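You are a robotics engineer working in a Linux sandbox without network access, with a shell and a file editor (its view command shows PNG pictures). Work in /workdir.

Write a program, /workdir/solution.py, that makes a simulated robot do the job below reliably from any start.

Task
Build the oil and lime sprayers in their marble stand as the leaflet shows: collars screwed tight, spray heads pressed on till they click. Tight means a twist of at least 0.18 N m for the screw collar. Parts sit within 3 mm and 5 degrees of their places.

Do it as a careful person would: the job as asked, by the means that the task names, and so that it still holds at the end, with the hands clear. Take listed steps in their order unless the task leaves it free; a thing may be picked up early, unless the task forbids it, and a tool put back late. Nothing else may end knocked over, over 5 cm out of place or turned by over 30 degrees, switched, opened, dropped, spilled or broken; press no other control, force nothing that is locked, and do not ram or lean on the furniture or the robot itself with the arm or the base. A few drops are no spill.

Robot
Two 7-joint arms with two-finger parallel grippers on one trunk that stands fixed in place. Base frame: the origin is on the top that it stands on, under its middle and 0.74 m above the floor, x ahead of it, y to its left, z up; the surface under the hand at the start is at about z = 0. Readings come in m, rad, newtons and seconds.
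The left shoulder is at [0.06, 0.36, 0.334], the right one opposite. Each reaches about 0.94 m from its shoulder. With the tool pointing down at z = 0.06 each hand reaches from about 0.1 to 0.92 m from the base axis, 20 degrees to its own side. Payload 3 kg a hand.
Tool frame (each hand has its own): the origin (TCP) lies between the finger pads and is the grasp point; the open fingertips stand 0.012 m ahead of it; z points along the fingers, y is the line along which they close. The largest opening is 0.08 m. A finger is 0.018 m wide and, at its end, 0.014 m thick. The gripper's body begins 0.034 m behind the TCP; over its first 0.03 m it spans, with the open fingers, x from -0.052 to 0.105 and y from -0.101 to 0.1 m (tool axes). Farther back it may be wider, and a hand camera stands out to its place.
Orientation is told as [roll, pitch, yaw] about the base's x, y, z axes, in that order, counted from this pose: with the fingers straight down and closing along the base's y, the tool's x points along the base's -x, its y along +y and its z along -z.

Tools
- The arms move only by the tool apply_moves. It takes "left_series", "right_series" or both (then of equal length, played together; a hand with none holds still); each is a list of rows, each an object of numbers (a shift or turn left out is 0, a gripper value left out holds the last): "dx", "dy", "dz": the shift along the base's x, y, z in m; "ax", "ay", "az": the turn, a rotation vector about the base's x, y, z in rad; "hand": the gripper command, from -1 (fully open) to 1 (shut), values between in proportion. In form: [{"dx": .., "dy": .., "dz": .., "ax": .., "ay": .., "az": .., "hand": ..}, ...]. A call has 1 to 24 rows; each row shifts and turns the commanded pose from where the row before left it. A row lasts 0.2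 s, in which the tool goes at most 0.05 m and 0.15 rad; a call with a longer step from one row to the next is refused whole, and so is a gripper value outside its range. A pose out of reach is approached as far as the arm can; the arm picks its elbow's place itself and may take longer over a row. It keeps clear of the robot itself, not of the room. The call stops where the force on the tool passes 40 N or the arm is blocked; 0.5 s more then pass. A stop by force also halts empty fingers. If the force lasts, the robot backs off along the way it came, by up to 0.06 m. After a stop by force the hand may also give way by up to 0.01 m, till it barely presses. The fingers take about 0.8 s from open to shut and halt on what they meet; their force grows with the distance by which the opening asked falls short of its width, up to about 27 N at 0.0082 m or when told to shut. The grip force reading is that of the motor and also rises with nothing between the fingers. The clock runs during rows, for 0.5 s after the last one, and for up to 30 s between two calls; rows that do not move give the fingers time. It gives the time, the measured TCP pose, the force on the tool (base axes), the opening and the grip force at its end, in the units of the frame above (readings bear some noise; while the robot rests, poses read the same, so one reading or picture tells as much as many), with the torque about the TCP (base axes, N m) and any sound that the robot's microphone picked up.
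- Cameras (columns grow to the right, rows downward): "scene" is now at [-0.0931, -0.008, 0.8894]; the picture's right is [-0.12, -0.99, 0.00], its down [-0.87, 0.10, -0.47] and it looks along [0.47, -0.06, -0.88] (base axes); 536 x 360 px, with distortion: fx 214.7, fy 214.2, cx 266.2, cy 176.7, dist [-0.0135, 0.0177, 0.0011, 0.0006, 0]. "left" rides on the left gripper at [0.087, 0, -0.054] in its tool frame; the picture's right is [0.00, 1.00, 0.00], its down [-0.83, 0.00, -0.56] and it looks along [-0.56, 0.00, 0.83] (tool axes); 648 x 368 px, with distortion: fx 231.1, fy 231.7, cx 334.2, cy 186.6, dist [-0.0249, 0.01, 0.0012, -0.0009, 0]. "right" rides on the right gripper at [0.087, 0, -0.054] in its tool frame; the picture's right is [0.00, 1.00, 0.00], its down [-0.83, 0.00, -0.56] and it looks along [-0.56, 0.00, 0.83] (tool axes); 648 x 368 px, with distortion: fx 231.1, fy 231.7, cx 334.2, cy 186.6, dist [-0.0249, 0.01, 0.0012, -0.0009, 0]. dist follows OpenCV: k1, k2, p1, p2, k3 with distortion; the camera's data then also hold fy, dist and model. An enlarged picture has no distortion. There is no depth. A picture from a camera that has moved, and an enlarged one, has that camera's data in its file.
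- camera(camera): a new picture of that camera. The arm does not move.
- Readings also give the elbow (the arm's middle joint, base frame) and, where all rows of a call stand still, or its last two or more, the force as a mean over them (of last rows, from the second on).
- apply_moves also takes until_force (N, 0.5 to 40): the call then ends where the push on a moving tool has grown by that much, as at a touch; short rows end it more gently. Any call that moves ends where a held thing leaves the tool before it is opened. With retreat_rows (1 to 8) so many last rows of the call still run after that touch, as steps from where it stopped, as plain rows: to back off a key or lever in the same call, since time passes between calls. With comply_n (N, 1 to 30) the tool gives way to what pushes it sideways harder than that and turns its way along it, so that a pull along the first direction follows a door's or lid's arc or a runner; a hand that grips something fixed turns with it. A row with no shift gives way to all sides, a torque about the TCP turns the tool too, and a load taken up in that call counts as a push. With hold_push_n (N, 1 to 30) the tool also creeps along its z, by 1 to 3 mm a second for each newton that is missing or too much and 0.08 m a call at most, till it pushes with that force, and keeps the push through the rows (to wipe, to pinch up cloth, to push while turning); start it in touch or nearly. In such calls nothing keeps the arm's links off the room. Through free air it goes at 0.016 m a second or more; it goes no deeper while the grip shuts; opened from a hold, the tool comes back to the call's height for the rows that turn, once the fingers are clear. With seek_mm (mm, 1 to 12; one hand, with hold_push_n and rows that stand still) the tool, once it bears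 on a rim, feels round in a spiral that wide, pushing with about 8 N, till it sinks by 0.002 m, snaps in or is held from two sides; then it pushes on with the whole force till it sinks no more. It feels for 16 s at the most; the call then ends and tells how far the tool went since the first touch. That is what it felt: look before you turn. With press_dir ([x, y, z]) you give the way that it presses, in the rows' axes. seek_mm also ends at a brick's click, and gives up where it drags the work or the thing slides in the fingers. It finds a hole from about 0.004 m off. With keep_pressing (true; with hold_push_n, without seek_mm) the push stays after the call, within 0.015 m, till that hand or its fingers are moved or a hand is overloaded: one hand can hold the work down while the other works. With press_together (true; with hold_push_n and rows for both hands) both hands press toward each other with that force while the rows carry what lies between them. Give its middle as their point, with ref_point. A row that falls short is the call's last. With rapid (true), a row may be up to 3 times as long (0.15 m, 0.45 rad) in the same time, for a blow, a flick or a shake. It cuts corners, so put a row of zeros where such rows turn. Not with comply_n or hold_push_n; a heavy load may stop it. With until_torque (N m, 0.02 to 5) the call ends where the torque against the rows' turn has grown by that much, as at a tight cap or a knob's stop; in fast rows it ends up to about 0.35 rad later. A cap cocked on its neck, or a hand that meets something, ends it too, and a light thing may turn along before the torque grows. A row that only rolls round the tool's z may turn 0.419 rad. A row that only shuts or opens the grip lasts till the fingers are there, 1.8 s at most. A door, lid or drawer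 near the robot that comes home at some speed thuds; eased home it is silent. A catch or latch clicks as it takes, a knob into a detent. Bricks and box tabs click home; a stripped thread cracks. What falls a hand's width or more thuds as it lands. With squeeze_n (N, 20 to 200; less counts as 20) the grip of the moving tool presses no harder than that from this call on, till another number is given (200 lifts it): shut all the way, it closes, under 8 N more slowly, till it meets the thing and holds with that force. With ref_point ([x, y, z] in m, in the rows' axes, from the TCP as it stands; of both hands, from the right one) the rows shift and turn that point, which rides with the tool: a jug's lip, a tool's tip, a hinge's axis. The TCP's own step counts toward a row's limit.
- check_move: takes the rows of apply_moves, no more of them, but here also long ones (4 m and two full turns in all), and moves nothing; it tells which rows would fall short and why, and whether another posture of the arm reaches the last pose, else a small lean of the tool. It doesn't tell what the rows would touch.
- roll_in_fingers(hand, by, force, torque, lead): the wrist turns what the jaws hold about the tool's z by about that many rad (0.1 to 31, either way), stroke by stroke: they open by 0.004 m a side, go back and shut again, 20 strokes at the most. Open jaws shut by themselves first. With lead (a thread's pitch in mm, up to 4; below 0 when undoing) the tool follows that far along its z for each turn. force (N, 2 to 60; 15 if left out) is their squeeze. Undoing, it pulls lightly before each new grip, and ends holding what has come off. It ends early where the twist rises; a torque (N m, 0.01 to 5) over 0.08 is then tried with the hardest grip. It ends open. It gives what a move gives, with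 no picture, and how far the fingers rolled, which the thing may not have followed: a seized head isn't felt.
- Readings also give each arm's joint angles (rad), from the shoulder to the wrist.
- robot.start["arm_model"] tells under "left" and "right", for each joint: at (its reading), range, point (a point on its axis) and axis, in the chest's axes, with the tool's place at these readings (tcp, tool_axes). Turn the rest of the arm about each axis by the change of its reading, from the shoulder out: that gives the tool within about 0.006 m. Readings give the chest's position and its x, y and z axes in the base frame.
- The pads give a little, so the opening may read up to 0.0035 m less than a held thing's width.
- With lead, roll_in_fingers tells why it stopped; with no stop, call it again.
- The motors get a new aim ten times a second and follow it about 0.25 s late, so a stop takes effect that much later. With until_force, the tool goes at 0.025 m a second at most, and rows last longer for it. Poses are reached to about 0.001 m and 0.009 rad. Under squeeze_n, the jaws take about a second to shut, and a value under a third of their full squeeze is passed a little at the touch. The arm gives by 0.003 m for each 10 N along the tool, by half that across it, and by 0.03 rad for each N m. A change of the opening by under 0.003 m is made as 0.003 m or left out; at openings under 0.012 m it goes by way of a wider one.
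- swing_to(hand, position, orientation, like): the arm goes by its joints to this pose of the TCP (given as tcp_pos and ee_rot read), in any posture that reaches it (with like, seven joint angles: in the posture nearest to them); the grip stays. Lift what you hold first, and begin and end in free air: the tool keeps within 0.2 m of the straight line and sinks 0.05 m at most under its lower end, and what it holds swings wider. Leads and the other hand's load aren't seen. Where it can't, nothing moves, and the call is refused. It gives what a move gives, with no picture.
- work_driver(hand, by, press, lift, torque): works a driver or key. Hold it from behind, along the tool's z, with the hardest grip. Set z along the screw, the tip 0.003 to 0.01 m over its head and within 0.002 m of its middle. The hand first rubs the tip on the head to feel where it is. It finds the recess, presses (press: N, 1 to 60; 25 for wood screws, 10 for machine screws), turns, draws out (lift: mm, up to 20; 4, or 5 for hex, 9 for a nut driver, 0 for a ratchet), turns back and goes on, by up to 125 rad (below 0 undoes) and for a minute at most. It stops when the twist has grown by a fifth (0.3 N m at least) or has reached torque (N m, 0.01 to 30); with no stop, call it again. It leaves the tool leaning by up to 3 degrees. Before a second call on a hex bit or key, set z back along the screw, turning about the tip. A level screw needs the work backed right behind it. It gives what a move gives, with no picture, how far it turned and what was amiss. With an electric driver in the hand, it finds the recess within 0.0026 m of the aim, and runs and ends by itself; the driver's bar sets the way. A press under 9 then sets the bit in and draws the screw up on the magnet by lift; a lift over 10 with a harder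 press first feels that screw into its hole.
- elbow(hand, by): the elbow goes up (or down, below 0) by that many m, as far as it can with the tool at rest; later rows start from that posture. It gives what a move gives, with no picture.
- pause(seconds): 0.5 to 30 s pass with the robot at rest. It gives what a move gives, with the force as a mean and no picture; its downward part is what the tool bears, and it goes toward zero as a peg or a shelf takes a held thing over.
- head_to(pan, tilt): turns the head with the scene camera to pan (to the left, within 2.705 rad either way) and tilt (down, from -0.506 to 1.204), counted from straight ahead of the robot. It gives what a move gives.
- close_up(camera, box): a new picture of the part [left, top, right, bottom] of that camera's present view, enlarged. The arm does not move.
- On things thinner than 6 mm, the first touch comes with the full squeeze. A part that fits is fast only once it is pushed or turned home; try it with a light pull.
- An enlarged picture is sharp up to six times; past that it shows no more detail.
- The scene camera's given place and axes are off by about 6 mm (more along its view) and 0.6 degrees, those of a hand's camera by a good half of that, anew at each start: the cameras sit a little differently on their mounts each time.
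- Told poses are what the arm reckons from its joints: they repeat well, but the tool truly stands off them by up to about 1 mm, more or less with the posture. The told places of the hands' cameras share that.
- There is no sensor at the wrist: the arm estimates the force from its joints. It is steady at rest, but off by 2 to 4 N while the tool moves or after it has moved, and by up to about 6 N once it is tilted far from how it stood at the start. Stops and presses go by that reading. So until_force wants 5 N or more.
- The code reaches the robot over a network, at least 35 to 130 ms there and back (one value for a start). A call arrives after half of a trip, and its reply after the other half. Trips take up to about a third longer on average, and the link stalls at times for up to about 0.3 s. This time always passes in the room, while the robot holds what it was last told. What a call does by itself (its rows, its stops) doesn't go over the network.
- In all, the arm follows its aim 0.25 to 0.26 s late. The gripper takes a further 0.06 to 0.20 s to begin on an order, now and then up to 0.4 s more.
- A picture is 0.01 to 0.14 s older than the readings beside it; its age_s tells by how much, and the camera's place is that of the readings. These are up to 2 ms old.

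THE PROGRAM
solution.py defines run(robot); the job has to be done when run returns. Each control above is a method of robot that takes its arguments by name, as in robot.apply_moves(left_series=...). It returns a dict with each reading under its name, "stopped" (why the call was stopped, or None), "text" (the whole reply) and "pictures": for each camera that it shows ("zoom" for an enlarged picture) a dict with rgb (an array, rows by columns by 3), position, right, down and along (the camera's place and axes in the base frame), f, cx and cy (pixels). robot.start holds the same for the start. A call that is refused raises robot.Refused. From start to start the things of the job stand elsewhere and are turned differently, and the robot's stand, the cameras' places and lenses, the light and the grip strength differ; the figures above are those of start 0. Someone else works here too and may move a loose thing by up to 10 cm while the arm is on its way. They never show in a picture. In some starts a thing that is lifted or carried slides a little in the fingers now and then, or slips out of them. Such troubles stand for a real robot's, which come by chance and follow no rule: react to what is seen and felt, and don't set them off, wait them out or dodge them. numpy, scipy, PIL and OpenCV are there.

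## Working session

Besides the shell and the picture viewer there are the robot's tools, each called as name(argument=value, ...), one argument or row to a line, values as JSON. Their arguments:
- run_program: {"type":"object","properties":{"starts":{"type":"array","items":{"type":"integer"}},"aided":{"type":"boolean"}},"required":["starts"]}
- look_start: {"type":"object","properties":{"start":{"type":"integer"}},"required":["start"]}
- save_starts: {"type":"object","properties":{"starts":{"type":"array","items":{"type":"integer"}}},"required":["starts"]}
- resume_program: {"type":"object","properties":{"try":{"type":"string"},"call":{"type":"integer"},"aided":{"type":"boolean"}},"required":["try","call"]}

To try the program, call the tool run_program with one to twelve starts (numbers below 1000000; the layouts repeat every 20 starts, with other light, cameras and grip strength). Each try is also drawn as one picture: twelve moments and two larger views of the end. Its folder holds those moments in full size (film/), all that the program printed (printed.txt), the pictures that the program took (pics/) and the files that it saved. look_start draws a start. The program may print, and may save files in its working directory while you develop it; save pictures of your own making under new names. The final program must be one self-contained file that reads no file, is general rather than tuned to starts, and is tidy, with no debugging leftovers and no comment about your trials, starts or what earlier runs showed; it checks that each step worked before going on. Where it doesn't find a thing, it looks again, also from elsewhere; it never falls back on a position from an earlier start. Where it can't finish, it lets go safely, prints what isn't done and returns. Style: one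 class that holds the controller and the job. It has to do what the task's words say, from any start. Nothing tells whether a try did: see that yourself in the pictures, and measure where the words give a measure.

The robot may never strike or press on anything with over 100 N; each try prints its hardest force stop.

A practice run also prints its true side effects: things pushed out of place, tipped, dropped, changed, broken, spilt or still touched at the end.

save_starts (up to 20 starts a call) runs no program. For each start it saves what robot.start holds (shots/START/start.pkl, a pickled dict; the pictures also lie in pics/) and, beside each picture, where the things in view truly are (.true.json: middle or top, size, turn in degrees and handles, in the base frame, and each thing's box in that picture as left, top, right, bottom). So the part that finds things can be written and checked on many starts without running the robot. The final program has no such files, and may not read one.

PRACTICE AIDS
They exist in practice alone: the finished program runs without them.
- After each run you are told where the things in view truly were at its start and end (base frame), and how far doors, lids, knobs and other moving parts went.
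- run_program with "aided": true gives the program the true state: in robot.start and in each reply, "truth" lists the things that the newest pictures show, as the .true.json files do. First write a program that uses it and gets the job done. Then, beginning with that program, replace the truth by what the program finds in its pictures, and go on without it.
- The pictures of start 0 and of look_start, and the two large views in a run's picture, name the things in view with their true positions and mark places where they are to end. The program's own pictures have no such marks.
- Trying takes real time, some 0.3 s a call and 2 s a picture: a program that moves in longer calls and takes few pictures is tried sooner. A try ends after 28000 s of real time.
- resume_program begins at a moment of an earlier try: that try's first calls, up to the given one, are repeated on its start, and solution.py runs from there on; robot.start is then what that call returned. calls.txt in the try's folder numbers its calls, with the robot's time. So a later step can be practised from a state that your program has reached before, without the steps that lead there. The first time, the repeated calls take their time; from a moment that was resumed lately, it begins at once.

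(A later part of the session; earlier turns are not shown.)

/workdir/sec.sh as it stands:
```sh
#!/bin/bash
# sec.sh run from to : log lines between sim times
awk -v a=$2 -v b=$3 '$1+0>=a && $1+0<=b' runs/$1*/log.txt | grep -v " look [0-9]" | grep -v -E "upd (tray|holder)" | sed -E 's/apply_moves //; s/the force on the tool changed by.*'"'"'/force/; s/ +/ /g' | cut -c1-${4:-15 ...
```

run_program(
  starts=[59,57,44,50,56,47,55,58],
  aided=true,
)

```text
start 59: the program ran to its end; ended at 680 s after 390 calls; force stops 0; side effects: none; picture: runs/029_start59/film.png
truly, at the start (base frame, m): marble stand middle [0.249, -0.09, 0.015], turned 158.0 degrees; oil sprayer bottle middle [0.317, 0.167, 0.056], turned -90.0 degrees; spray pump middle [0.302, -0.253, 0.074], turned -84.0 degrees; lime juice bottle middle [0.317, 0.077, 0.056], turned -90.0 degrees; spray pump middle [0.31, -0.324, 0.074], turned -84.0 degrees; screw collar middle [0.212, -0.259, 0.012], turned -84.0 degrees; yellow spray head middle [0.229, 0.082, 0.013], turned -90.0 degrees; screw collar middle [0.221, -0.338, 0.012], turned -84.0 degrees; green spray head middle [0.229, 0.162, 0.013], turned -90.0 degrees; sprayer leaflet middle [0.525, -0.096, 0.133], turned -90.0 degrees; pump holder middle [0.306, -0.288, 0.056], turned -84.0 degrees; black tray middle [0.261, -0.293, 0.007], turned -84.0 degrees; grey tray middle [0.277, 0.122, 0.007], turned -90.0 degrees; orange napkin middle [0.414, -0.525, 0.019], its own corners [[0.476, -0.49, 0.018], [0.509, -0.611, 0.021], [0.394, -0.645, 0.001], [0.337, -0.42, 0.001]], 38% lying open
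truly, at the end (base frame, m): marble stand middle [0.249, -0.09, 0.015], turned 157.0 degrees; oil sprayer bottle middle [0.283, -0.104, 0.06], turned -113.0 degrees; spray pump middle [0.282, -0.104, 0.079], turned -104.0 degrees; lime juice bottle middle [0.215, -0.075, 0.06], turned -111.0 degrees; spray pump middle [0.214, -0.075, 0.079], turned -110.0 degrees; screw collar middle [0.283, -0.104, 0.109], turned 88.0 degrees; yellow spray head middle [0.282, -0.104, 0.139], turned 157.0 degrees; screw collar middle [0.215, -0.075, 0.109], turned -141.0 degrees; green spray head middle [0.214, -0.075, 0.139], turned 157.0 degrees
414 collar make_fast; 418 collar inspect; 609 head read_nozzle; 622 head look_round;

start 57: the program ran to its end; ended at 672 s after 414 calls; force stops 1, the hardest at 40 N; side effects: none; picture: runs/029_start57/film.png
truly, at the start (base frame, m): marble stand middle [0.294, -0.011, 0.015], turned -169.0 degrees; oil sprayer bottle middle [0.299, 0.22, 0.056], turned -88.0 degrees; spray pump middle [0.32, -0.219, 0.074], turned -90.0 degrees; lime juice bottle middle [0.302, 0.13, 0.056], turned -88.0 degrees; spray pump middle [0.32, -0.291, 0.074], turned -90.0 degrees; screw collar middle [0.23, -0.215, 0.012], turned -90.0 degrees; yellow spray head middle [0.214, 0.132, 0.013], turned -88.0 degrees; screw collar middle [0.23, -0.295, 0.012], turned -90.0 degrees; green spray head middle [0.211, 0.212, 0.013], turned -88.0 degrees; sprayer leaflet middle [0.527, -0.118, 0.133], turned -91.0 degrees; pump holder middle [0.32, -0.255, 0.056], turned -90.0 degrees; orange napkin middle [0.414, -0.475, 0.019], its own corners [[0.476, -0.44, 0.018], [0.509, -0.561, 0.021], [0.394, -0.595, 0.001], [0.337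, -0.37, 0.001]], 38% lying open; black tray middle [0.275, -0.255, 0.007], turned -90.0 degrees; grey tray middle [0.26, 0.174, 0.007], turned -88.0 degrees
truly, at the end (base frame, m): marble stand middle [0.293, -0.009, 0.015], turned -174.0 degrees; oil sprayer bottle middle [0.33, -0.005, 0.06], turned -84.0 degrees; lime juice bottle middle [0.256, -0.013, 0.06], turned -84.0 degrees; spray pump middle [0.256, -0.014, 0.079], turned -83.0 degrees; screw collar middle [0.33, -0.005, 0.109], turned 114.0 degrees; yellow spray head middle [0.33, -0.005, 0.139], turned -174.0 degrees; screw collar middle [0.256, -0.013, 0.109], turned -126.0 degrees; green spray head middle [0.256, -0.014, 0.139], turned -175.0 degrees

start 44: the program ran to its end; ended at 616 s after 346 calls; force stops 0; side effects: none; picture: runs/029_start44/film.png
truly, at the start (base frame, m): marble stand middle [0.28, -0.024, 0.015], turned 99.0 degrees; oil sprayer bottle middle [0.315, 0.22, 0.056], turned -90.0 degrees; spray pump middle [0.303, -0.195, 0.074], turned -73.0 degrees; lime juice bottle middle [0.315, 0.13, 0.056], turned -90.0 degrees; spray pump middle [0.325, -0.264, 0.074], turned -73.0 degrees; screw collar middle [0.216, -0.218, 0.012], turned -73.0 degrees; yellow spray head middle [0.227, 0.135, 0.013], turned -90.0 degrees; screw collar middle [0.24, -0.294, 0.012], turned -73.0 degrees; green spray head middle [0.227, 0.215, 0.013], turned -90.0 degrees; sprayer leaflet middle [0.521, -0.009, 0.133], turned -89.0 degrees; pump holder middle [0.314, -0.229, 0.056], turned -73.0 degrees; orange napkin middle [0.414, -0.475, 0.019], its own corners [[0.476, -0.44, 0.018], [0.509, -0.561, 0.021], [0.394, -0.595, 0.001], [0.337, -0.37, 0.001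]], 38% lying open; black tray middle [0.271, -0.243, 0.007], turned -73.0 degrees; grey tray middle [0.275, 0.175, 0.007], turned -90.0 degrees
truly, at the end (base frame, m): marble stand middle [0.28, -0.024, 0.015], turned 97.0 degrees; oil sprayer bottle middle [0.284, -0.06, 0.06], turned -83.0 degrees; lime juice bottle middle [0.275, 0.013, 0.06], turned -83.0 degrees; spray pump middle [0.275, 0.014, 0.079], turned -171.0 degrees; screw collar middle [0.275, 0.013, 0.109], turned -156.0 degrees; yellow spray head middle [0.284, -0.06, 0.139], turned 96.0 degrees; screw collar middle [0.284, -0.06, 0.109], turned -66.0 degrees; green spray head middle [0.275, 0.014, 0.139], turned 96.0 degrees
553 head read_nozzle;

start 50: the program ran to its end; ended at 619 s after 322 calls; force stops 0; side effects: none; picture: runs/029_start50/film.png
truly, at the start (base frame, m): marble stand middle [0.297, 0.01, 0.015], turned 136.0 degrees; oil sprayer bottle middle [0.364, 0.261, 0.056], turned -95.0 degrees; spray pump middle [0.371, -0.152, 0.074], turned -92.0 degrees; lime juice bottle middle [0.356, 0.171, 0.056], turned -95.0 degrees; spray pump middle [0.368, -0.224, 0.074], turned -92.0 degrees; screw collar middle [0.281, -0.144, 0.012], turned -92.0 degrees; yellow spray head middle [0.269, 0.183, 0.013], turned -95.0 degrees; screw collar middle [0.278, -0.224, 0.012], turned -92.0 degrees; green spray head middle [0.276, 0.263, 0.013], turned -95.0 degrees; pump holder middle [0.369, -0.188, 0.056], turned -92.0 degrees; sprayer leaflet middle [0.566, -0.017, 0.133], turned -89.0 degrees; orange napkin middle [0.464, -0.425, 0.019], its own corners [[0.526, -0.39, 0.018], [0.559, -0.511, 0.021], [0.444, -0.545, 0.001], [0.387, -0.32, 0.001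]], 38% lying open; black tray middle [0.324, -0.186, 0.007], turned -92.0 degrees; grey tray middle [0.32, 0.219, 0.007], turned -95.0 degrees
truly, at the end (base frame, m): marble stand middle [0.297, 0.01, 0.015], turned 136.0 degrees; oil sprayer bottle middle [0.324, -0.015, 0.06], turned -44.0 degrees; lime juice bottle middle [0.27, 0.036, 0.06], turned -133.0 degrees; spray pump middle [0.27, 0.035, 0.079], turned -38.0 degrees; screw collar middle [0.324, -0.015, 0.109], turned 65.0 degrees; yellow spray head middle [0.324, -0.016, 0.139], turned 136.0 degrees; screw collar middle [0.27, 0.036, 0.109], turned -122.0 degrees; green spray head middle [0.27, 0.035, 0.139], turned 136.0 degrees

start 56: the program ran to its end; ended at 596 s after 313 calls; force stops 0; side effects: none; picture: runs/029_start56/film.png
truly, at the start (base frame, m): marble stand middle [0.35, -0.099, 0.015], turned 150.0 degrees; oil sprayer bottle middle [0.352, 0.15, 0.056], turned -81.0 degrees; spray pump middle [0.371, -0.269, 0.074], turned -98.0 degrees; lime juice bottle middle [0.367, 0.061, 0.056], turned -81.0 degrees; spray pump middle [0.361, -0.34, 0.074], turned -98.0 degrees; screw collar middle [0.282, -0.253, 0.012], turned -98.0 degrees; yellow spray head middle [0.279, 0.052, 0.013], turned -81.0 degrees; screw collar middle [0.271, -0.332, 0.012], turned -98.0 degrees; green spray head middle [0.266, 0.131, 0.013], turned -81.0 degrees; sprayer leaflet middle [0.578, -0.07, 0.133], turned -87.0 degrees; pump holder middle [0.366, -0.304, 0.056], turned -98.0 degrees; orange napkin middle [0.464, -0.525, 0.019], its own corners [[0.527, -0.49, 0.018], [0.559, -0.611, 0.021], [0.444, -0.645, 0.001], [0.387, -0.42, 0.001]], 38% lying open; black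 tray middle [0.321, -0.298, 0.007], turned -98.0 degrees; grey tray middle [0.32, 0.099, 0.007], turned -81.0 degrees
truly, at the end (base frame, m): marble stand middle [0.351, -0.099, 0.015], turned 150.0 degrees; oil sprayer bottle middle [0.382, -0.117, 0.06], turned -121.0 degrees; spray pump middle [0.319, -0.08, 0.079], turned -122.0 degrees; lime juice bottle middle [0.318, -0.08, 0.06], turned -31.0 degrees; spray pump middle [0.382, -0.117, 0.079], turned -118.0 degrees; screw collar middle [0.382, -0.117, 0.109], turned 79.0 degrees; yellow spray head middle [0.382, -0.117, 0.139], turned 150.0 degrees; screw collar middle [0.318, -0.08, 0.109], turned -105.0 degrees; green spray head middle [0.319, -0.08, 0.139], turned 149.0 degrees

start 47: the program ran to its end; ended at 564 s after 314 calls; force stops 0; side effects: none; picture: runs/029_start47/film.png
truly, at the start (base frame, m): marble stand middle [0.343, -0.035, 0.015], turned 77.0 degrees; oil sprayer bottle middle [0.365, 0.22, 0.056], turned -90.0 degrees; spray pump middle [0.372, -0.216, 0.074], turned -89.0 degrees; lime juice bottle middle [0.365, 0.13, 0.056], turned -90.0 degrees; spray pump middle [0.372, -0.288, 0.074], turned -89.0 degrees; screw collar middle [0.282, -0.213, 0.012], turned -89.0 degrees; yellow spray head middle [0.277, 0.135, 0.013], turned -90.0 degrees; screw collar middle [0.283, -0.293, 0.012], turned -89.0 degrees; green spray head middle [0.277, 0.215, 0.013], turned -90.0 degrees; sprayer leaflet middle [0.564, -0.048, 0.133], turned -94.0 degrees; pump holder middle [0.372, -0.252, 0.056], turned -89.0 degrees; black tray middle [0.327, -0.252, 0.007], turned -89.0 degrees; orange napkin middle [0.464, -0.475, 0.019], its own corners [[0.527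, -0.44, 0.018], [0.559, -0.561, 0.021], [0.444, -0.595, 0.001], [0.387, -0.37, 0.001]], 38% lying open; grey tray middle [0.325, 0.175, 0.007], turned -90.0 degrees
truly, at the end (base frame, m): marble stand middle [0.342, -0.035, 0.015], turned 75.0 degrees; oil sprayer bottle middle [0.332, -0.071, 0.06], turned -104.0 degrees; spray pump middle [0.332, -0.07, 0.079], turned -75.0 degrees; lime juice bottle middle [0.351, 0.002, 0.06], turned -105.0 degrees; spray pump middle [0.351, 0.001, 0.079], turned -13.0 degrees; screw collar middle [0.332, -0.071, 0.109], turned -83.0 degrees; yellow spray head middle [0.332, -0.07, 0.139], turned 77.0 degrees; screw collar middle [0.351, 0.002, 0.109], turned 161.0 degrees; green spray head middle [0.351, 0.001, 0.139], turned 72.0 degrees

start 55: the program ran to its end; ended at 552 s after 277 calls; force stops 0; side effects: none; picture: runs/029_start55/film.png
truly, at the start (base frame, m): marble stand middle [0.358, 0.031, 0.015], turned -128.0 degrees; oil sprayer bottle middle [0.365, 0.27, 0.056], turned -90.0 degrees; spray pump middle [0.357, -0.17, 0.074], turned -90.0 degrees; lime juice bottle middle [0.365, 0.18, 0.056], turned -90.0 degrees; spray pump middle [0.357, -0.242, 0.074], turned -90.0 degrees; screw collar middle [0.267, -0.166, 0.012], turned -90.0 degrees; yellow spray head middle [0.277, 0.185, 0.013], turned -90.0 degrees; screw collar middle [0.267, -0.246, 0.012], turned -90.0 degrees; green spray head middle [0.277, 0.265, 0.013], turned -90.0 degrees; pump holder middle [0.357, -0.206, 0.056], turned -90.0 degrees; sprayer leaflet middle [0.577, 0.04, 0.133], turned -89.0 degrees; orange napkin middle [0.464, -0.425, 0.019], its own corners [[0.526, -0.39, 0.018], [0.559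, -0.511, 0.021], [0.444, -0.545, 0.001], [0.387, -0.32, 0.001]], 38% lying open; black tray middle [0.312, -0.206, 0.007], turned -90.0 degrees; grey tray middle [0.325, 0.225, 0.007], turned -90.0 degrees
truly, at the end (base frame, m): marble stand middle [0.358, 0.031, 0.015], turned -128.0 degrees; oil sprayer bottle middle [0.38, 0.06, 0.06], turned -37.0 degrees; spray pump middle [0.381, 0.06, 0.079], turned -39.0 degrees; lime juice bottle middle [0.335, 0.002, 0.06], turned -126.0 degrees; spray pump middle [0.335, 0.002, 0.079], turned -129.0 degrees; screw collar middle [0.38, 0.06, 0.109], turned 164.0 degrees; yellow spray head middle [0.277, 0.185, 0.013], turned -90.0 degrees; screw collar middle [0.335, 0.002, 0.109], turned -114.0 degrees; green spray head middle [0.277, 0.265, 0.013], turned -90.0 degrees
238 collar make_fast; 242 collar inspect; 509 head read_nozzle; 518 head look_round; Stopped: could not find: head.
Not done: oil head, lime head.

start 58: the program ran to its end; ended at 654 s after 332 calls; force stops 0; side effects: none; picture: runs/029_start58/film.png
truly, at the start (base frame, m): marble stand middle [0.226, 0.067, 0.015], turned 31.0 degrees; oil sprayer bottle middle [0.314, 0.304, 0.056], turned -90.0 degrees; spray pump middle [0.323, -0.105, 0.074], turned -93.0 degrees; lime juice bottle middle [0.315, 0.214, 0.056], turned -90.0 degrees; spray pump middle [0.32, -0.177, 0.074], turned -93.0 degrees; screw collar middle [0.234, -0.097, 0.012], turned -93.0 degrees; yellow spray head middle [0.227, 0.219, 0.013], turned -90.0 degrees; screw collar middle [0.23, -0.177, 0.012], turned -93.0 degrees; green spray head middle [0.226, 0.299, 0.013], turned -90.0 degrees; sprayer leaflet middle [0.512, 0.017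, 0.133], turned -93.0 degrees; pump holder middle [0.322, -0.141, 0.056], turned -93.0 degrees; grey tray middle [0.275, 0.259, 0.007], turned -90.0 degrees; black tray middle [0.277, -0.139, 0.007], turned -93.0 degrees
truly, at the end (base frame, m): marble stand middle [0.228, 0.064, 0.015], turned 29.0 degrees; oil sprayer bottle middle [0.195, 0.046, 0.06], turned -153.0 degrees; spray pump middle [0.26, 0.082, 0.079], turned -14.0 degrees; lime juice bottle middle [0.26, 0.082, 0.06], turned -60.0 degrees; spray pump middle [0.195, 0.047, 0.079], turned -59.0 degrees; screw collar middle [0.195, 0.046, 0.109], turned -42.0 degrees; yellow spray head middle [0.195, 0.047, 0.139], turned 29.0 degrees; screw collar middle [0.26, 0.082, 0.109], turned 135.0 degrees; green spray head middle [0.26, 0.082, 0.139], turned 30.0 degrees
90 bottle check_grip; 90 bottle carry;
```

```bash
cd /workdir; grep -n -E "make_room|draw_tray|upd tray" runs/029_start59/log.txt | head -8 | cut -c1-150; grep -B3 -A3 "passed\|40 N\|blocked" runs/029_start57/log.txt | cut -c1-170 | head -30; grep -c make_room runs/029*/log.txt | tr '\n' ' '; ./sec.sh 029_start55 500 520 130; grep -B2 "!! read_nozzle" runs/029*/log.txt | grep -E "look|NOT" | cut -c1-150
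```

```text
11:   6.9   upd tray/- at [ 248.5 -301.4   -0. ] -84deg m0.61
12:   6.9   upd tray/- at [ 248.5 -301.4   -0. ] -84deg m0.61
13:   6.9   upd tray/- at [266.4 108.9   0. ] 89deg m0.56
14:   6.9   upd tray/- at [266.3 115.3   0. ] 89deg m0.57
46:  75.7    look 013_draw_tray_left
47:  75.7    upd tray/- at [ 260.7 -293.1    0. ] -84deg m0.68 ERR [-0.3 -0.1  0. ] -0.3
49:  91.1     upd tray/- at [ 297.8 -289.1    0. ] -85deg m0.78 ERR [-1.2  0.9  0. ] 0.1
54:  91.1   draw_tray True 
 170.7    look 026_check_gripC_bottle
 170.7  check_grip True bottle/g at [258.5 -20.1 168.3] 11deg m0.61 ERR [ 0.5 -0.1 -0.7] 0.8 held [  0.2   0.1 -77.3] w 43.8
 170.7 carry True 
 179.2  msg apply_moves ['stopped in row 7 (right hand): the force on the tool passed its limit at 40'] F [-1.6  0.7 -1.5]
 179.2 insert True foot [257.9 -18.5   6.9]
 179.2 make_fast True 
 184.1  look 027_inspect_bottle
runs/029_start44/log.txt:0 runs/029_start47/log.txt:0 runs/029_start50/log.txt:0 runs/029_start55/log.txt:0 runs/029_start56/log.txt:0 runs/029_start57/log.txt:1 runs/029_start58/log.txt:0 runs/029_start59/log.txt:1  502.8 park left 1.45 0.00
 502.8 plan right 1.57 lean 0.00 h 0.0150
 507.8 upd head/y at [277.8 177.5 4. ] 0deg m0.52 ERR [ 0.8 -7.5 0. ] 90.0
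 507.8 upd head/g at [277.4 264.4 4. ] 0deg m0.67 ERR [ 0.4 -0.6 0. ] 90.0
 507.8 look_round True 
 509.2 NOT LOCATED head/y at [277.8 177.5 4. ] 0deg m0.52 ERR [ 0.8 -7.5 0. ] 90.0 (0.008,)
 509.2 !! read_nozzle False head/y at [277.8 177.5 4. ] 0deg m0.52 ERR [ 0.8 -7.5 0. ] 90.0
 509.2 plan right 1.57 lean 0.00 h 0.0150
 511.6 NOT LOCATED head/y at [277.8 177.5 4. ] 0deg m0.52 ERR [ 0.8 -7.5 0. ] 90.0 (0.015,)
 511.6 NOT LOCATED head/y at [277.8 177.5 4. ] 0deg m0.52 ERR [ 0.8 -7.5 0. ] 90.0 (0.11, 3.141592653589793)
 517.7 park right 0.56 0.10
 517.7 NOT LOCATED head/y at [277.8 177.5 4. ] 0deg m0.00 ERR [ 0.8 -7.5 0. ] 90.0 ((0.2, 0.44), 3.141592653589793, [np.float64(0.
 517.7 upd head/y at [277.2 186.3 4. ] 0deg m0.74 ERR [0.2 1.3 0. ] 90.0
 517.7 upd head/y at [277.2 186.3 4. ] 0deg m0.74 ERR [0.2 1.3 0. ] 90.0
 517.7 search None 
 517.7 !! look_round False 
 517.7 plan right 1.57 lean 0.00 h 0.0150
runs/029_start44/log.txt- 552.9    look 071_read_nozzleC_head
runs/029_start44/log.txt- 552.9   NOT LOCATED head/g at [227.5 213.9   4. ] 0deg m0.73 ERR [ 0.5 -1.1  0. ] 90.0 (0.008,)
runs/029_start55/log.txt- 509.2    look 062_read_nozzleC_head
runs/029_start55/log.txt- 509.2   NOT LOCATED head/y at [277.8 177.5   4. ] 0deg m0.52 ERR [ 0.8 -7.5  0. ] 90.0 (0.008,)
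runs/029_start59/log.txt- 608.6    look 075_read_nozzleC_head
runs/029_start59/log.txt- 608.6   NOT LOCATED head/g at [229.9 154.3   4. ] 0deg m0.48 ERR [ 0.9 -7.7  0. ] 90.0 (0.008,)
```

```bash
cd /workdir && ls && wc -l vis.py mot.py job.py dev.py
```

```text
aided.py
ba.py
build.py
collect.py
cols.pkl
dev.py
exp1.py
job.py
job_v1.bak
lib0.py
mont.py
mot.py
mot_v1.bak
mounts.pkl
my
pics
pk.py
runs
sec.sh
shots
side.py
sol_dev.bak
solution.py
start0
sub.py
t1.py
t10.py
t11.py
t12.py
t13.py
t14.py
t15.py
t16.py
t17.py
t18.py
t19.py
t2.py
t20.py
t21.py
t22.py
t23.py
t24.py
t3.py
t4.py
t5.py
t6.py
t7.py
t8.py
t9.py
t_check.py
top.py
tv.py
vis.py
wm.py
wv.py
ctx3: dims fixed, leaflet/arm base shapes, gap/has_room, nozzle_turn added to vis.py (+-1deg). job.py = full job; dev.py = logging wrapper (python3 build.py job.py dev.py); final: python3 build.py job.py
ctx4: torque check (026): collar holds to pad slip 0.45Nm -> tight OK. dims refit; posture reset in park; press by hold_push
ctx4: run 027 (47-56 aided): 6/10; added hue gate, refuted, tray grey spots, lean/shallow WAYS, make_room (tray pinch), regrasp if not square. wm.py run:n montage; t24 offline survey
  404 vis.py
  163 mot.py
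  567 job.py
   69 dev.py
 1203 total
```

```bash
cd /workdir && cat vis.py
```

```text
import functools
from operator import itemgetter

import cv2
import numpy as np
from scipy.optimize import least_squares
from scipy.spatial.transform import Rotation

MM = 0.001
AROUND = ((1, 0), (0, 1), (-1, 0), (0, -1))

# Shapes in mm, in each thing's own frame (origin under its middle, z up, front towards -y).
# solids: upright prisms (x, y, half length, half width, corner radius, foot, top, visible edges:
#         t = top rim, f = foot rim, s = sides); rims: level outlines (x, y, half length, half
#         width, corner radius, height); labels: (middle, half side, half side, colour);
# walls: the prisms to keep clear of, where they are not the solids; grain: the size of its details.
SHAPES = {
    'stand': dict(
        solids=[(0, 0, 78, 40, 0.3, 0, 30, 'tfs')],
        labels=[((x, -32.9, 30), (20, 0, 0), (0, 5.2, 0), c) for x, c in ((-37, 'yellow'), (37, 'green'))],
        grain=3, period=360),
    'bottle': dict(
        solids=[(0, 0, 22, 22, 7, 1, 78, 'fs'), (0, 0, 17, 17, 9, 78, 86, ''), (0, 0, 12.2, 12.2, 12.2, 86, 104, 't')],
        rims=[(0, 0, 7.4, 7.4, 7.4, 104)],
        labels=[((22.3 * x, 22.3 * y, 46), (14 * y, 14 * x, 0), (0, 0, 9.8), 'own') for x, y in AROUND],
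        grain=2.5, period=90),
    'pump': dict(
        solids=[(0, 0, 2.85, 2.85, 2.85, 112, 121.3, 'ts'), (0, 0, 6.6, 6.6, 6.6, 96, 111, 'ts'),
                (0, 0, 12.4, 12.4, 12.4, 93.8, 96, 'tf'), (0, 0, 6.75, 6.75, 6.75, 70, 93.8, 's'),
                (0, 0, 2.25, 2.25, 2.25, 0, 64, 's')],
        grain=1.2, period=0),
    'collar': dict(
        solids=[(0, 0, 16.6, 16.6, 16.6, 0.4, 15, 'tfs')],
        rims=[(0, 0, 7.1, 7.1, 7.1, 16.1)],
        grain=2, period=0),
    'head': dict(
        solids=[(0, 0, 9.5, 9.5, 9.5, -0.2, 16, 'fs'), (0, 0, 8.1, 8.1, 8.1, 16, 18, 't')],
        spots=[((0, 0, 18), 'own')],
        grain=2, period=0),
    'holder': dict(
        solids=[(0, 0, 73.5, 16, 0.5, 100, 102.3, 't'), (0, 0, 73.5, 30.5, 0.5, 0, 2, 't'),
                (-71, 0, 1, 15, 0.5, 2, 100, 's'), (71, 0, 1, 15, 0.5, 2, 100, 's')],
        grain=3, period=180),
    'tray': dict(
        solids=[(0, 0, 90, 100, 15, 0, 4, '')],
        rims=[(0, 0, 90, 100, 15, 13)],
        spots=[((84 * x + 60 * k * y, 94 * y + 60 * k * x, 10), 'grey') for x, y in AROUND for k in (-1, 1)],
        walls=[(86 * x, 96 * y, 4 + 86 * abs(y), 4 + 96 * abs(x), 4, 0, 13) for x, y in AROUND],
        grain=4, period=180),
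    'leaflet': dict(
        solids=[(0, 7.65 * k, 209, 96.5 - 7.65 * k, 1, 0, 26.5 * k, '') for k in range(1, 11)],
        labels=[((0, -20, 133), (210, 0, 0), (0, 76.5, 132), None)],
        walls=[(0, 7.65 * k, 210, 96.5 - 7.65 * k, 1, 0, 26.5 * k + 26.5) for k in range(10)],
        grain=7, period=360),
    'arm base': dict(
        solids=[(0, 0, 75, 75, 75, 0, 330, 't')],
        grain=7, period=0),
}


def turn(angle, lean=0.0):
    """Rotation about the vertical, of something that may lean about its y."""
    return Rotation.from_euler('yz', [lean, angle]).as_matrix()


def wrap(angle, period=2 * np.pi):
    return (angle + period / 2) % period - period / 2


class Vision:
    def __init__(self):
        self.shapes = {kind: self.build_shape(spec) for kind, spec in SHAPES.items()}
        self.mounts = {camera: np.zeros(6) for camera in ('left', 'right', 'scene')}

    # ---------------------------------------------------------------- shapes

    @staticmethod
    def loop(x, y, a, b, r, z):
        """Corners of a closed, level, rounded rectangle."""
        angle = (np.arange(4)[:, None] + np.linspace(0, 1, 17)) * np.pi / 2
        centre = np.array([[1, 1], [-1, 1], [-1, -1], [1, -1]])[:, None] * [a - r, b - r] + [x, y]
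        flat = (centre + r * np.stack([np.cos(angle), np.sin(angle)], -1)).reshape(-1, 2)
        return np.c_[flat, np.full(len(flat), z)] * MM

    @staticmethod
    def trace(corners, spacing):
        """Evenly spaced points and tangents along a closed line."""
        closed = np.vstack([corners, corners[:1]])
        run = np.r_[0, np.cumsum(np.linalg.norm(np.diff(closed, axis=0), axis=1) + 1e-12)]
        count = int(max(16, run[-1] / spacing))
        where = (np.arange(count) + 0.5) * run[-1] / count
        at = lambda s: np.stack([np.interp(s, run, closed[:, k]) for k in range(3)], 1)
        tangent = at(where + 1e-4) - at(where - 1e-4)
        return at(where), tangent / np.linalg.norm(tangent, axis=1, keepdims=True)

    @staticmethod
    def faces(solids):
        """The prisms as half spaces: normals and, for each prism, offsets."""
        angle = np.arange(16) * np.pi / 8
        c, s = np.cos(angle), np.sin(angle)
        normals = np.vstack([np.c_[c, s, 0 * c], [[0, 0, 1], [0, 0, -1]]])
        offsets = [np.r_[x * c + y * s + (a - r) * abs(c) + (b - r) * abs(s) + 0.98 * r, top, -foot]
                   for x, y, a, b, r, foot, top, *_ in solids]
        return normals, np.array(offsets) * MM

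    def build_shape(self, spec):
        spacing = 0.7 * spec['grain'] * MM
        lines = [self.trace(self.loop(*rim), spacing) for rim in spec.get('rims', [])]
        sides = []
        for *ring, foot, top, edges in spec['solids']:
            lines += [self.trace(self.loop(*ring, z), spacing) for z, e in ((top, 't'), (foot, 'f')) if e in edges]
            if 's' in edges:
                sides.append((self.loop(*ring, 0), np.arange(foot * MM + spacing / 2, top * MM, spacing)))
        spots = [(np.array(p) * MM, colour) for p, colour in spec.get('spots', [])]
        for middle, u, v, colour in spec.get('labels', []):
            frame = np.array([[1, 1], [-1, 1], [-1, -1], [1, -1]]) @ np.array([u, v])
            lines.append(self.trace((middle + frame) * MM, spacing / 1.5))
            spots += [((middle + k * np.array(u)) * MM, colour) for k in (-0.8, 0.8) if colour]
        points = np.vstack([p for p, _ in lines])
        return dict(points=points, tangents=np.vstack([t for _, t in lines]), sides=sides, spots=spots,
                    walls=np.array([wall[:7] for wall in spec.get('walls', spec['solids'])]) * MM,
                    faces=self.faces(spec['solids']), grain=spec['grain'] * MM,
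                    period=np.radians(spec['period']), radius=np.linalg.norm(points[:, :2], axis=1).max())

    @staticmethod
    def thing(kind, position, yaw=0.0, colour=None):
        return dict(kind=kind, colour=colour, p=np.array(position, float), R=turn(yaw), match=0.0, on=None,
                    clicked=False, refuted=[])

    @staticmethod
    def heading(thing):
        return np.arctan2(thing['R'][1, 0], thing['R'][0, 0])

    def hidden(self, points, eye, things):
        """Which of the points the things hide from the eye."""
        covered = np.zeros(len(points), bool)
        for thing in things:
            normals, offsets = thing.get('faces') or self.shapes[thing['kind']]['faces']
            start = (points - thing['p']) @ thing['R'] @ normals.T
            rate = (eye - thing['p']) @ thing['R'] @ normals.T - start
            rate[np.abs(rate) < 1e-12] = 1e-12
            t = (offsets[:, None] - 0.2 * MM - start) / rate
            enter = np.where(rate < 0, t, 0).max(2)
            leave = np.where(rate > 0, t, 1).min(2)
            covered |= (enter < leave).any(0)
        return covered

    def gap(self, posts, things):
        """The least level gap between the things and upright round posts (x, y, radius, foot, top)."""
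        least = 1.0
        for thing in things:
            walls = self.shapes[thing['kind']]['walls']
            local = ((posts[:, :2] - thing['p'][:2]) @ turn(self.heading(thing))[:2, :2])[:, None]
            out = np.abs(local - walls[:, :2]) - walls[:, 2:4] + walls[:, 4:5]
            gaps = np.linalg.norm(np.maximum(out, 0), axis=2) + np.minimum(out.max(2), 0) - walls[:, 4] - posts[:, 2:3]
            level = (posts[:, 3:4] < thing['p'][2] + walls[:, 6]) & (posts[:, 4:5] > thing['p'][2] + walls[:, 5])
            least = min(least, gaps[level].min(initial=1.0))
        return least

    def has_room(self, thing, others):
        """Whether the thing can stand there without lying inside another."""
        posts = []
        for x, y, a, b, _, foot, top, _ in SHAPES[thing['kind']]['solids']:
            for end in (-1, 1):
                middle = thing['p'] + thing['R'] @ [x + end * max(0, a - b), y, (foot + top) / 2] * MM
                posts.append([*middle[:2], min(a, b) * MM, middle[2], middle[2]])
        return self.gap(np.array(posts), others) > -0.008

    # ---------------------------------------------------------------- pictures

    @staticmethod
    def make_view(camera, picture, blockers=()):
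        rgb = picture['rgb'].astype(np.float32)
        smooth = cv2.GaussianBlur(rgb, (0, 0), 0.9)
        level = cv2.GaussianBlur(rgb.mean(2), (0, 0), 4)[..., None] + 25
        r, g, b = cv2.split(smooth)
        return dict(camera=camera, rgb=rgb, blockers=list(blockers), fields={},
                    position=np.array(picture['position']), f=picture['f'],
                    axes=np.c_[picture['right'], picture['down'], picture['along']],
                    centre=np.array([picture['cx'], picture['cy']]), size=np.array(rgb.shape[1::-1]),
                    gx=cv2.Sobel(smooth, -1, 1, 0, scale=1 / 8) / level,
                    gy=cv2.Sobel(smooth, -1, 0, 1, scale=1 / 8) / level,
                    yellow=np.minimum(((g - b) / (r + 10) - 0.29) / 0.13, ((g - b) / np.maximum(r - b, 1) - 0.5) / 0.08) * (r > g),
                    grey=(0.4 - (r - b) / (r + 25)) / 0.12,
                    green=((g - np.maximum(r, b)) / (g + 10) - 0.12) / 0.12)

    def eye(self, view, mount=None):
        """Place and axes of a view's camera, corrected for how it sits on its mount."""
        mount = self.mounts[view['camera']] if mount is None else mount
        return (view['position'] + view['axes'] @ mount[:3],
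                view['axes'] @ Rotation.from_rotvec(mount[3:]).as_matrix())

    def project(self, view, points, mount=None):
        place, axes = self.eye(view, mount)
        local = (points - place) @ axes
        return view['centre'] + view['f'] * local[..., :2] / np.maximum(local[..., 2:], 0.01)

    @staticmethod
    def inside(view, pixels, margin=3):
        return ((pixels > margin) & (pixels < view['size'] - 1 - margin)).all(-1)

    @staticmethod
    def pick(image, pixels):
        """Image values at an (n, m, 2) array of pixels."""
        return cv2.remap(image, pixels.astype(np.float32), None, cv2.INTER_LINEAR)

    def outline(self, view, thing, others=(), thin=1):
        """The thing's edge points that the view can see, their pixels and their normals."""
        shape, eye = self.shapes[thing['kind']], self.eye(view)[0]
        own_eye = (eye - thing['p']) @ thing['R']
        points, tangents = [shape['points']], [shape['tangents']]
        for ring, heights in shape['sides']:
            rays = (ring[:, :2] - own_eye[:2]) @ [1, 1j]
            angles = np.angle(rays / rays.mean())
            if np.ptp(angles) < 2.5:
                for k in (angles.argmin(), angles.argmax()):
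                    points.append(ring[k] + heights[:, None] * [0, 0, 1])
                    tangents.append(np.tile([0.0, 0.0, 1.0], (len(heights), 1)))
        points, tangents = (np.vstack(x)[::thin] @ thing['R'].T for x in (points, tangents))
        points = points + thing['p']
        seen = ~self.hidden(points, eye, [thing, *others])
        points, tangents = points[seen], tangents[seen]
        pixels = self.project(view, points)
        along = self.project(view, points + tangents * 1e-4) - pixels
        return points, pixels, along[:, ::-1] * [1, -1] / (np.linalg.norm(along, axis=1, keepdims=True) + 1e-12)

    def scale(self, view, point):
        """Pixels to a metre at that point."""
        place, axes = self.eye(view)
        return view['f'] / max((point - place) @ axes[:, 2], 0.03)

    def edge_offsets(self, view, pixels, normals, reach):
        """Signed distance from each pixel to the likeliest edge along its normal, and its clarity."""
        steps = np.arange(-np.ceil(reach) - 1, np.ceil(reach) + 1.1, 0.5)
        line = pixels[:, None] + steps[:, None] * normals[:, None]
        gx, gy = self.pick(view['gx'], line), self.pick(view['gy'], line)
        nx, ny = normals[:, 0, None, None], normals[:, 1, None, None]
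        across = np.linalg.norm(gx * nx + gy * ny, axis=2)
        aside = np.linalg.norm(gx * ny - gy * nx, axis=2)
        left, mid, right = across[:, :-2], across[:, 1:-1], across[:, 2:]
        clarity = np.clip(mid ** 2 - (2 * aside[:, 1:-1]) ** 2, 0, None) / (mid ** 2 + 0.015 ** 2)
        clarity *= (mid >= left) & (mid > right)
        best = (clarity * mid ** 0.5 * np.exp(-(steps[1:-1] / reach) ** 2)).argmax(1)
        a, b, c, clarity = (x[np.arange(len(best)), best] for x in (left, mid, right, clarity))
        return steps[1:-1][best] + np.clip(0.25 * (a - c) / (a - 2 * b + c - 1e-9), -0.25, 0.25), clarity

    def fit(self, thing, views, spread, others=(), frame=None, mount_spread=None, reaches=(1.2, 0.8, 0.5, 0.3)):
        """Move a thing till its outline lies on the pictures' edges.

        spread tells how far it may be off in x, y, z and about these axes (of frame, if given);
        with mount_spread the camera's mount is fitted as well. The result's match is the share
        of its outline that the pictures confirm.
        """
        shape, camera = self.shapes[thing['kind']], views[0]['camera']
        frame = np.eye(3) if frame is None else frame
        spread = np.r_[spread, np.zeros(6) if mount_spread is None else mount_spread]
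        free, mount = spread > 0, self.mounts[camera].copy()
        pivot = thing['p'] + thing['R'] @ shape['points'].mean(0) * [0, 0, 1]

        def unpack(x):
            step = np.zeros(12)
            step[free] = x * spread[free]
            spin = Rotation.from_rotvec(frame @ step[3:6]).as_matrix()
            moved = dict(thing, p=pivot + spin @ (thing['p'] - pivot) + frame @ step[:3], R=spin @ thing['R'])
            return moved, mount + step[6:]

        def pair_up(moved, reach):
            pairs = []
            for view in views:
                points, pixels, normals = self.outline(view, moved, [*others, *view['blockers']])
                keep = self.inside(view, pixels)
                if keep.any():
                    scale = self.scale(view, pivot)
                    offset, clarity = self.edge_offsets(view, pixels[keep], normals[keep], max(1.5, reach * scale))
                    pairs.append(dict(view=view, own=(points[keep] - moved['p']) @ moved['R'], normal=normals[keep],
                                      goal=pixels[keep] + offset[:, None] * normals[keep], clarity=clarity,
                                      miss=offset, slack=max(0.7, 0.4 * reach * scale)))
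            return pairs

        def misses(x, pairs):
            moved, seat = unpack(x)
            rows = []
            for pair in pairs:
                pixels = self.project(pair['view'], pair['own'] @ moved['R'].T + moved['p'],
                                      seat if pair['view']['camera'] == camera else None)
                miss = ((pixels - pair['goal']) * pair['normal']).sum(1) / pair['slack']
                rows.append(0.5 * np.sign(miss) * np.sqrt(np.log1p(miss ** 2) * pair['clarity']))
            return np.concatenate([*rows, x])

        x = np.zeros(free.sum())
        moved = thing
        for reach in reaches:
            pairs = pair_up(moved, reach * shape['grain'])
            if pairs and free.any():
                x = least_squares(misses, x, args=(pairs,), method='lm', xtol=1e-3, ftol=1e-4, diff_step=None).x
                moved, self.mounts[camera] = unpack(x)
        pairs = pair_up(moved, 0.3 * shape['grain'])
        hits = np.concatenate([[], *(p['clarity'] * np.exp(-0.5 * (p['miss'] / (1.5 * p['slack'])) ** 2) for p in pairs)])
        return dict(moved, match=hits.sum() / max(len(hits), 0.25 * len(shape['points']) * len(views)))

    def field(self, view, blur):
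        """Direction and clarity of the edges round each pixel, as a doubled angle."""
        blur = max(0.5, round(blur * 2) / 2)
        if blur not in view['fields']:
            gx, gy = view['gx'], view['gy']
            xx, yy, xy = (cv2.GaussianBlur((a * b).sum(2), (0, 0), blur) for a, b in ((gx, gx), (gy, gy), (gx, gy)))
            view['fields'][blur] = np.dstack([xx - yy, 2 * xy]) / (xx + yy + 0.02 ** 2 / blur)[..., None]
        return view['fields'][blur]

    def agreement(self, view, field, points, normals, shifts):
        """How well an outline runs along the picture's edges, for each shift of it."""
        doubled = np.c_[normals[:, 0] ** 2 - normals[:, 1] ** 2, 2 * normals[:, 0] * normals[:, 1]]
        return (self.pick(field, self.project(view, points + shifts[:, None])) * doubled).sum((1, 2)) / len(points)

    def refine(self, thing, view, ranges, spread, others, frame=None):
        """Fit a thing after trying every small shift of it within the ranges in x, y and z (of frame, if given)."""
        shape, frame = self.shapes[thing['kind']], np.eye(3) if frame is None else frame
        step = shape['grain'] / 4
        cells = [np.arange(np.ceil(low / step), high / step + 0.5) * step for low, high in ranges]
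        shifts = np.stack(np.meshgrid(*cells), -1).reshape(-1, 3)
        points, _, normals = self.outline(view, thing, [*others, *view['blockers']], max(1, len(shape['points']) // 150))
        if not len(points):
            return dict(thing, match=0.0)
        field = self.field(view, step * self.scale(view, thing['p']) / 2)
        scores = np.concatenate([self.agreement(view, field, points, normals, shifts[k:k + 4000] @ frame.T)
                                 for k in range(0, len(shifts), 4000)])
        scores -= 0.002 * ((shifts / np.maximum(spread[:3], MM / 10)) ** 2).sum(1)
        moved = dict(thing, p=thing['p'] + frame @ shifts[scores.argmax()])
        return self.fit(moved, [view], spread, others, frame, reaches=(0.5, 0.3))

    def tint(self, view, thing, shifts, others):
        """How well the thing's coloured spots show their colour, for each shift of the thing."""
        spots = self.shapes[thing['kind']]['spots']
        if not spots:
            return np.ones(len(shifts))
        eye = self.eye(view)[0]
        points = np.array([p for p, _ in spots]) @ thing['R'].T + thing['p']
        values = [self.pick(view[thing['colour'] if colour == 'own' else colour],
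                            self.project(view, point + shifts)[:, None])[:, 0]
                  for point, (_, colour), hid in zip(points, spots, self.hidden(points, eye, [thing, *others])) if not hid]
        if not values:
            return np.ones(len(shifts))
        values = np.sort(np.clip(values, 0, 1), axis=0)
        return values[-2:].mean(0) if thing['kind'] == 'bottle' else values.mean(0)

    def candidates(self, view, guess, span, swing=np.pi, others=(), count=4):
        """The likeliest places within span (x, y) and swing of a guess, on its level."""
        shape = self.shapes[guess['kind']]
        grain, eye = shape['grain'], self.eye(view)[0]
        swing = min(swing, shape['period'] / 2)
        half = int(np.ceil(swing * shape['radius'] / (1.6 * grain)))
        spins = [turn(a) for a in np.linspace(-swing, swing, 2 * half + 1)]
        blocks = np.ceil(2 * np.asarray(span) / (0.16 * np.linalg.norm(eye - guess['p']))).astype(int)
        size = np.asarray(span) / blocks
        cells = [np.arange(-np.ceil(s / grain), np.ceil(s / grain) + 1) * grain for s in size]
        shifts = np.stack(np.meshgrid(*cells, [0.0]), -1).reshape(-1, 3)
        thin = max(1, len(shape['points']) // 70)
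        is_wide = np.max(span) > 0.03
        screens = [] if is_wide else [*others, *view['blockers']]
        found = []
        for index in np.ndindex(*blocks):
            middle = guess['p'] + np.r_[(2 * np.array(index) + 1 - blocks) * size, 0]
            usable = shifts[self.inside(view, self.project(view, middle + shifts + shape['points'].mean(0) * [0, 0, 1]))]
            if not len(usable):
                continue
            field = self.field(view, 0.5 * grain * self.scale(view, middle))
            for spin in spins:
                trial = dict(guess, p=middle, R=spin @ guess['R'])
                tint = self.tint(view, trial, usable, screens)
                tried, tint = usable[tint > 0.4], tint[tint > 0.4]
                if not len(tried):
                    continue
                points, _, normals = self.outline(view, trial, screens, thin)
                if not len(points):
                    continue
                for stride, keep in ((5, max(20, len(tried) // 12)), (1, 3)):
                    score = self.agreement(view, field, points[::stride], normals[::stride], tried) * tint
                    best = np.argsort(-score)[:keep]
                    tried, tint, score = tried[best], tint[best], score[best]
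                found += [dict(trial, p=middle + shift, match=s) for shift, s in zip(tried, score)]
        chosen = []
        for trial in sorted(found, key=lambda t: -t['match']):
            if len(chosen) == count:
                break
            if any(np.linalg.norm(trial['p'] - t['p']) < 2.5 * grain for t in chosen):
                continue
            points = shape['points'][::thin] @ trial['R'].T + trial['p']
            if not is_wide or (self.has_room(trial, others) and self.hidden(points, eye, others).mean() < 0.8):
                chosen.append(trial)
        return chosen

    def nozzle_turn(self, view, head):
        """By how much the head's pale nozzle stands turned from where it is thought to be, if seen."""
        angles = np.radians(np.arange(-180, 180.0))
        outward = np.c_[np.sin(angles), -np.cos(angles), 0 * angles] @ head['R'].T
        rings = np.array([head['p'] + 0.0098 * outward + head['R'][:, 2] * z * MM for z in (11.5, 12.5, 13.5, 7, 8)])
        eye, pixels = self.eye(view)[0], self.project(view, rings)
        towards = (eye - head['p'])[:2] / np.linalg.norm((eye - head['p'])[:2])
        seen = (outward[:, :2] @ towards > 0.4) & self.inside(view, pixels).all(0)
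        blue = np.log(self.pick(view['rgb'], pixels)[..., 2] + 8)
        paler = (blue[:3].mean(0) - blue[3:].mean(0)) * seen
        spot = paler > max(0.35, paler.max() / 2)
        spot &= np.abs(wrap(angles - angles[paler.argmax()])) < 0.5
        return np.angle(np.exp(1j * angles[spot]).sum()) if spot.sum() >= 10 else None
```

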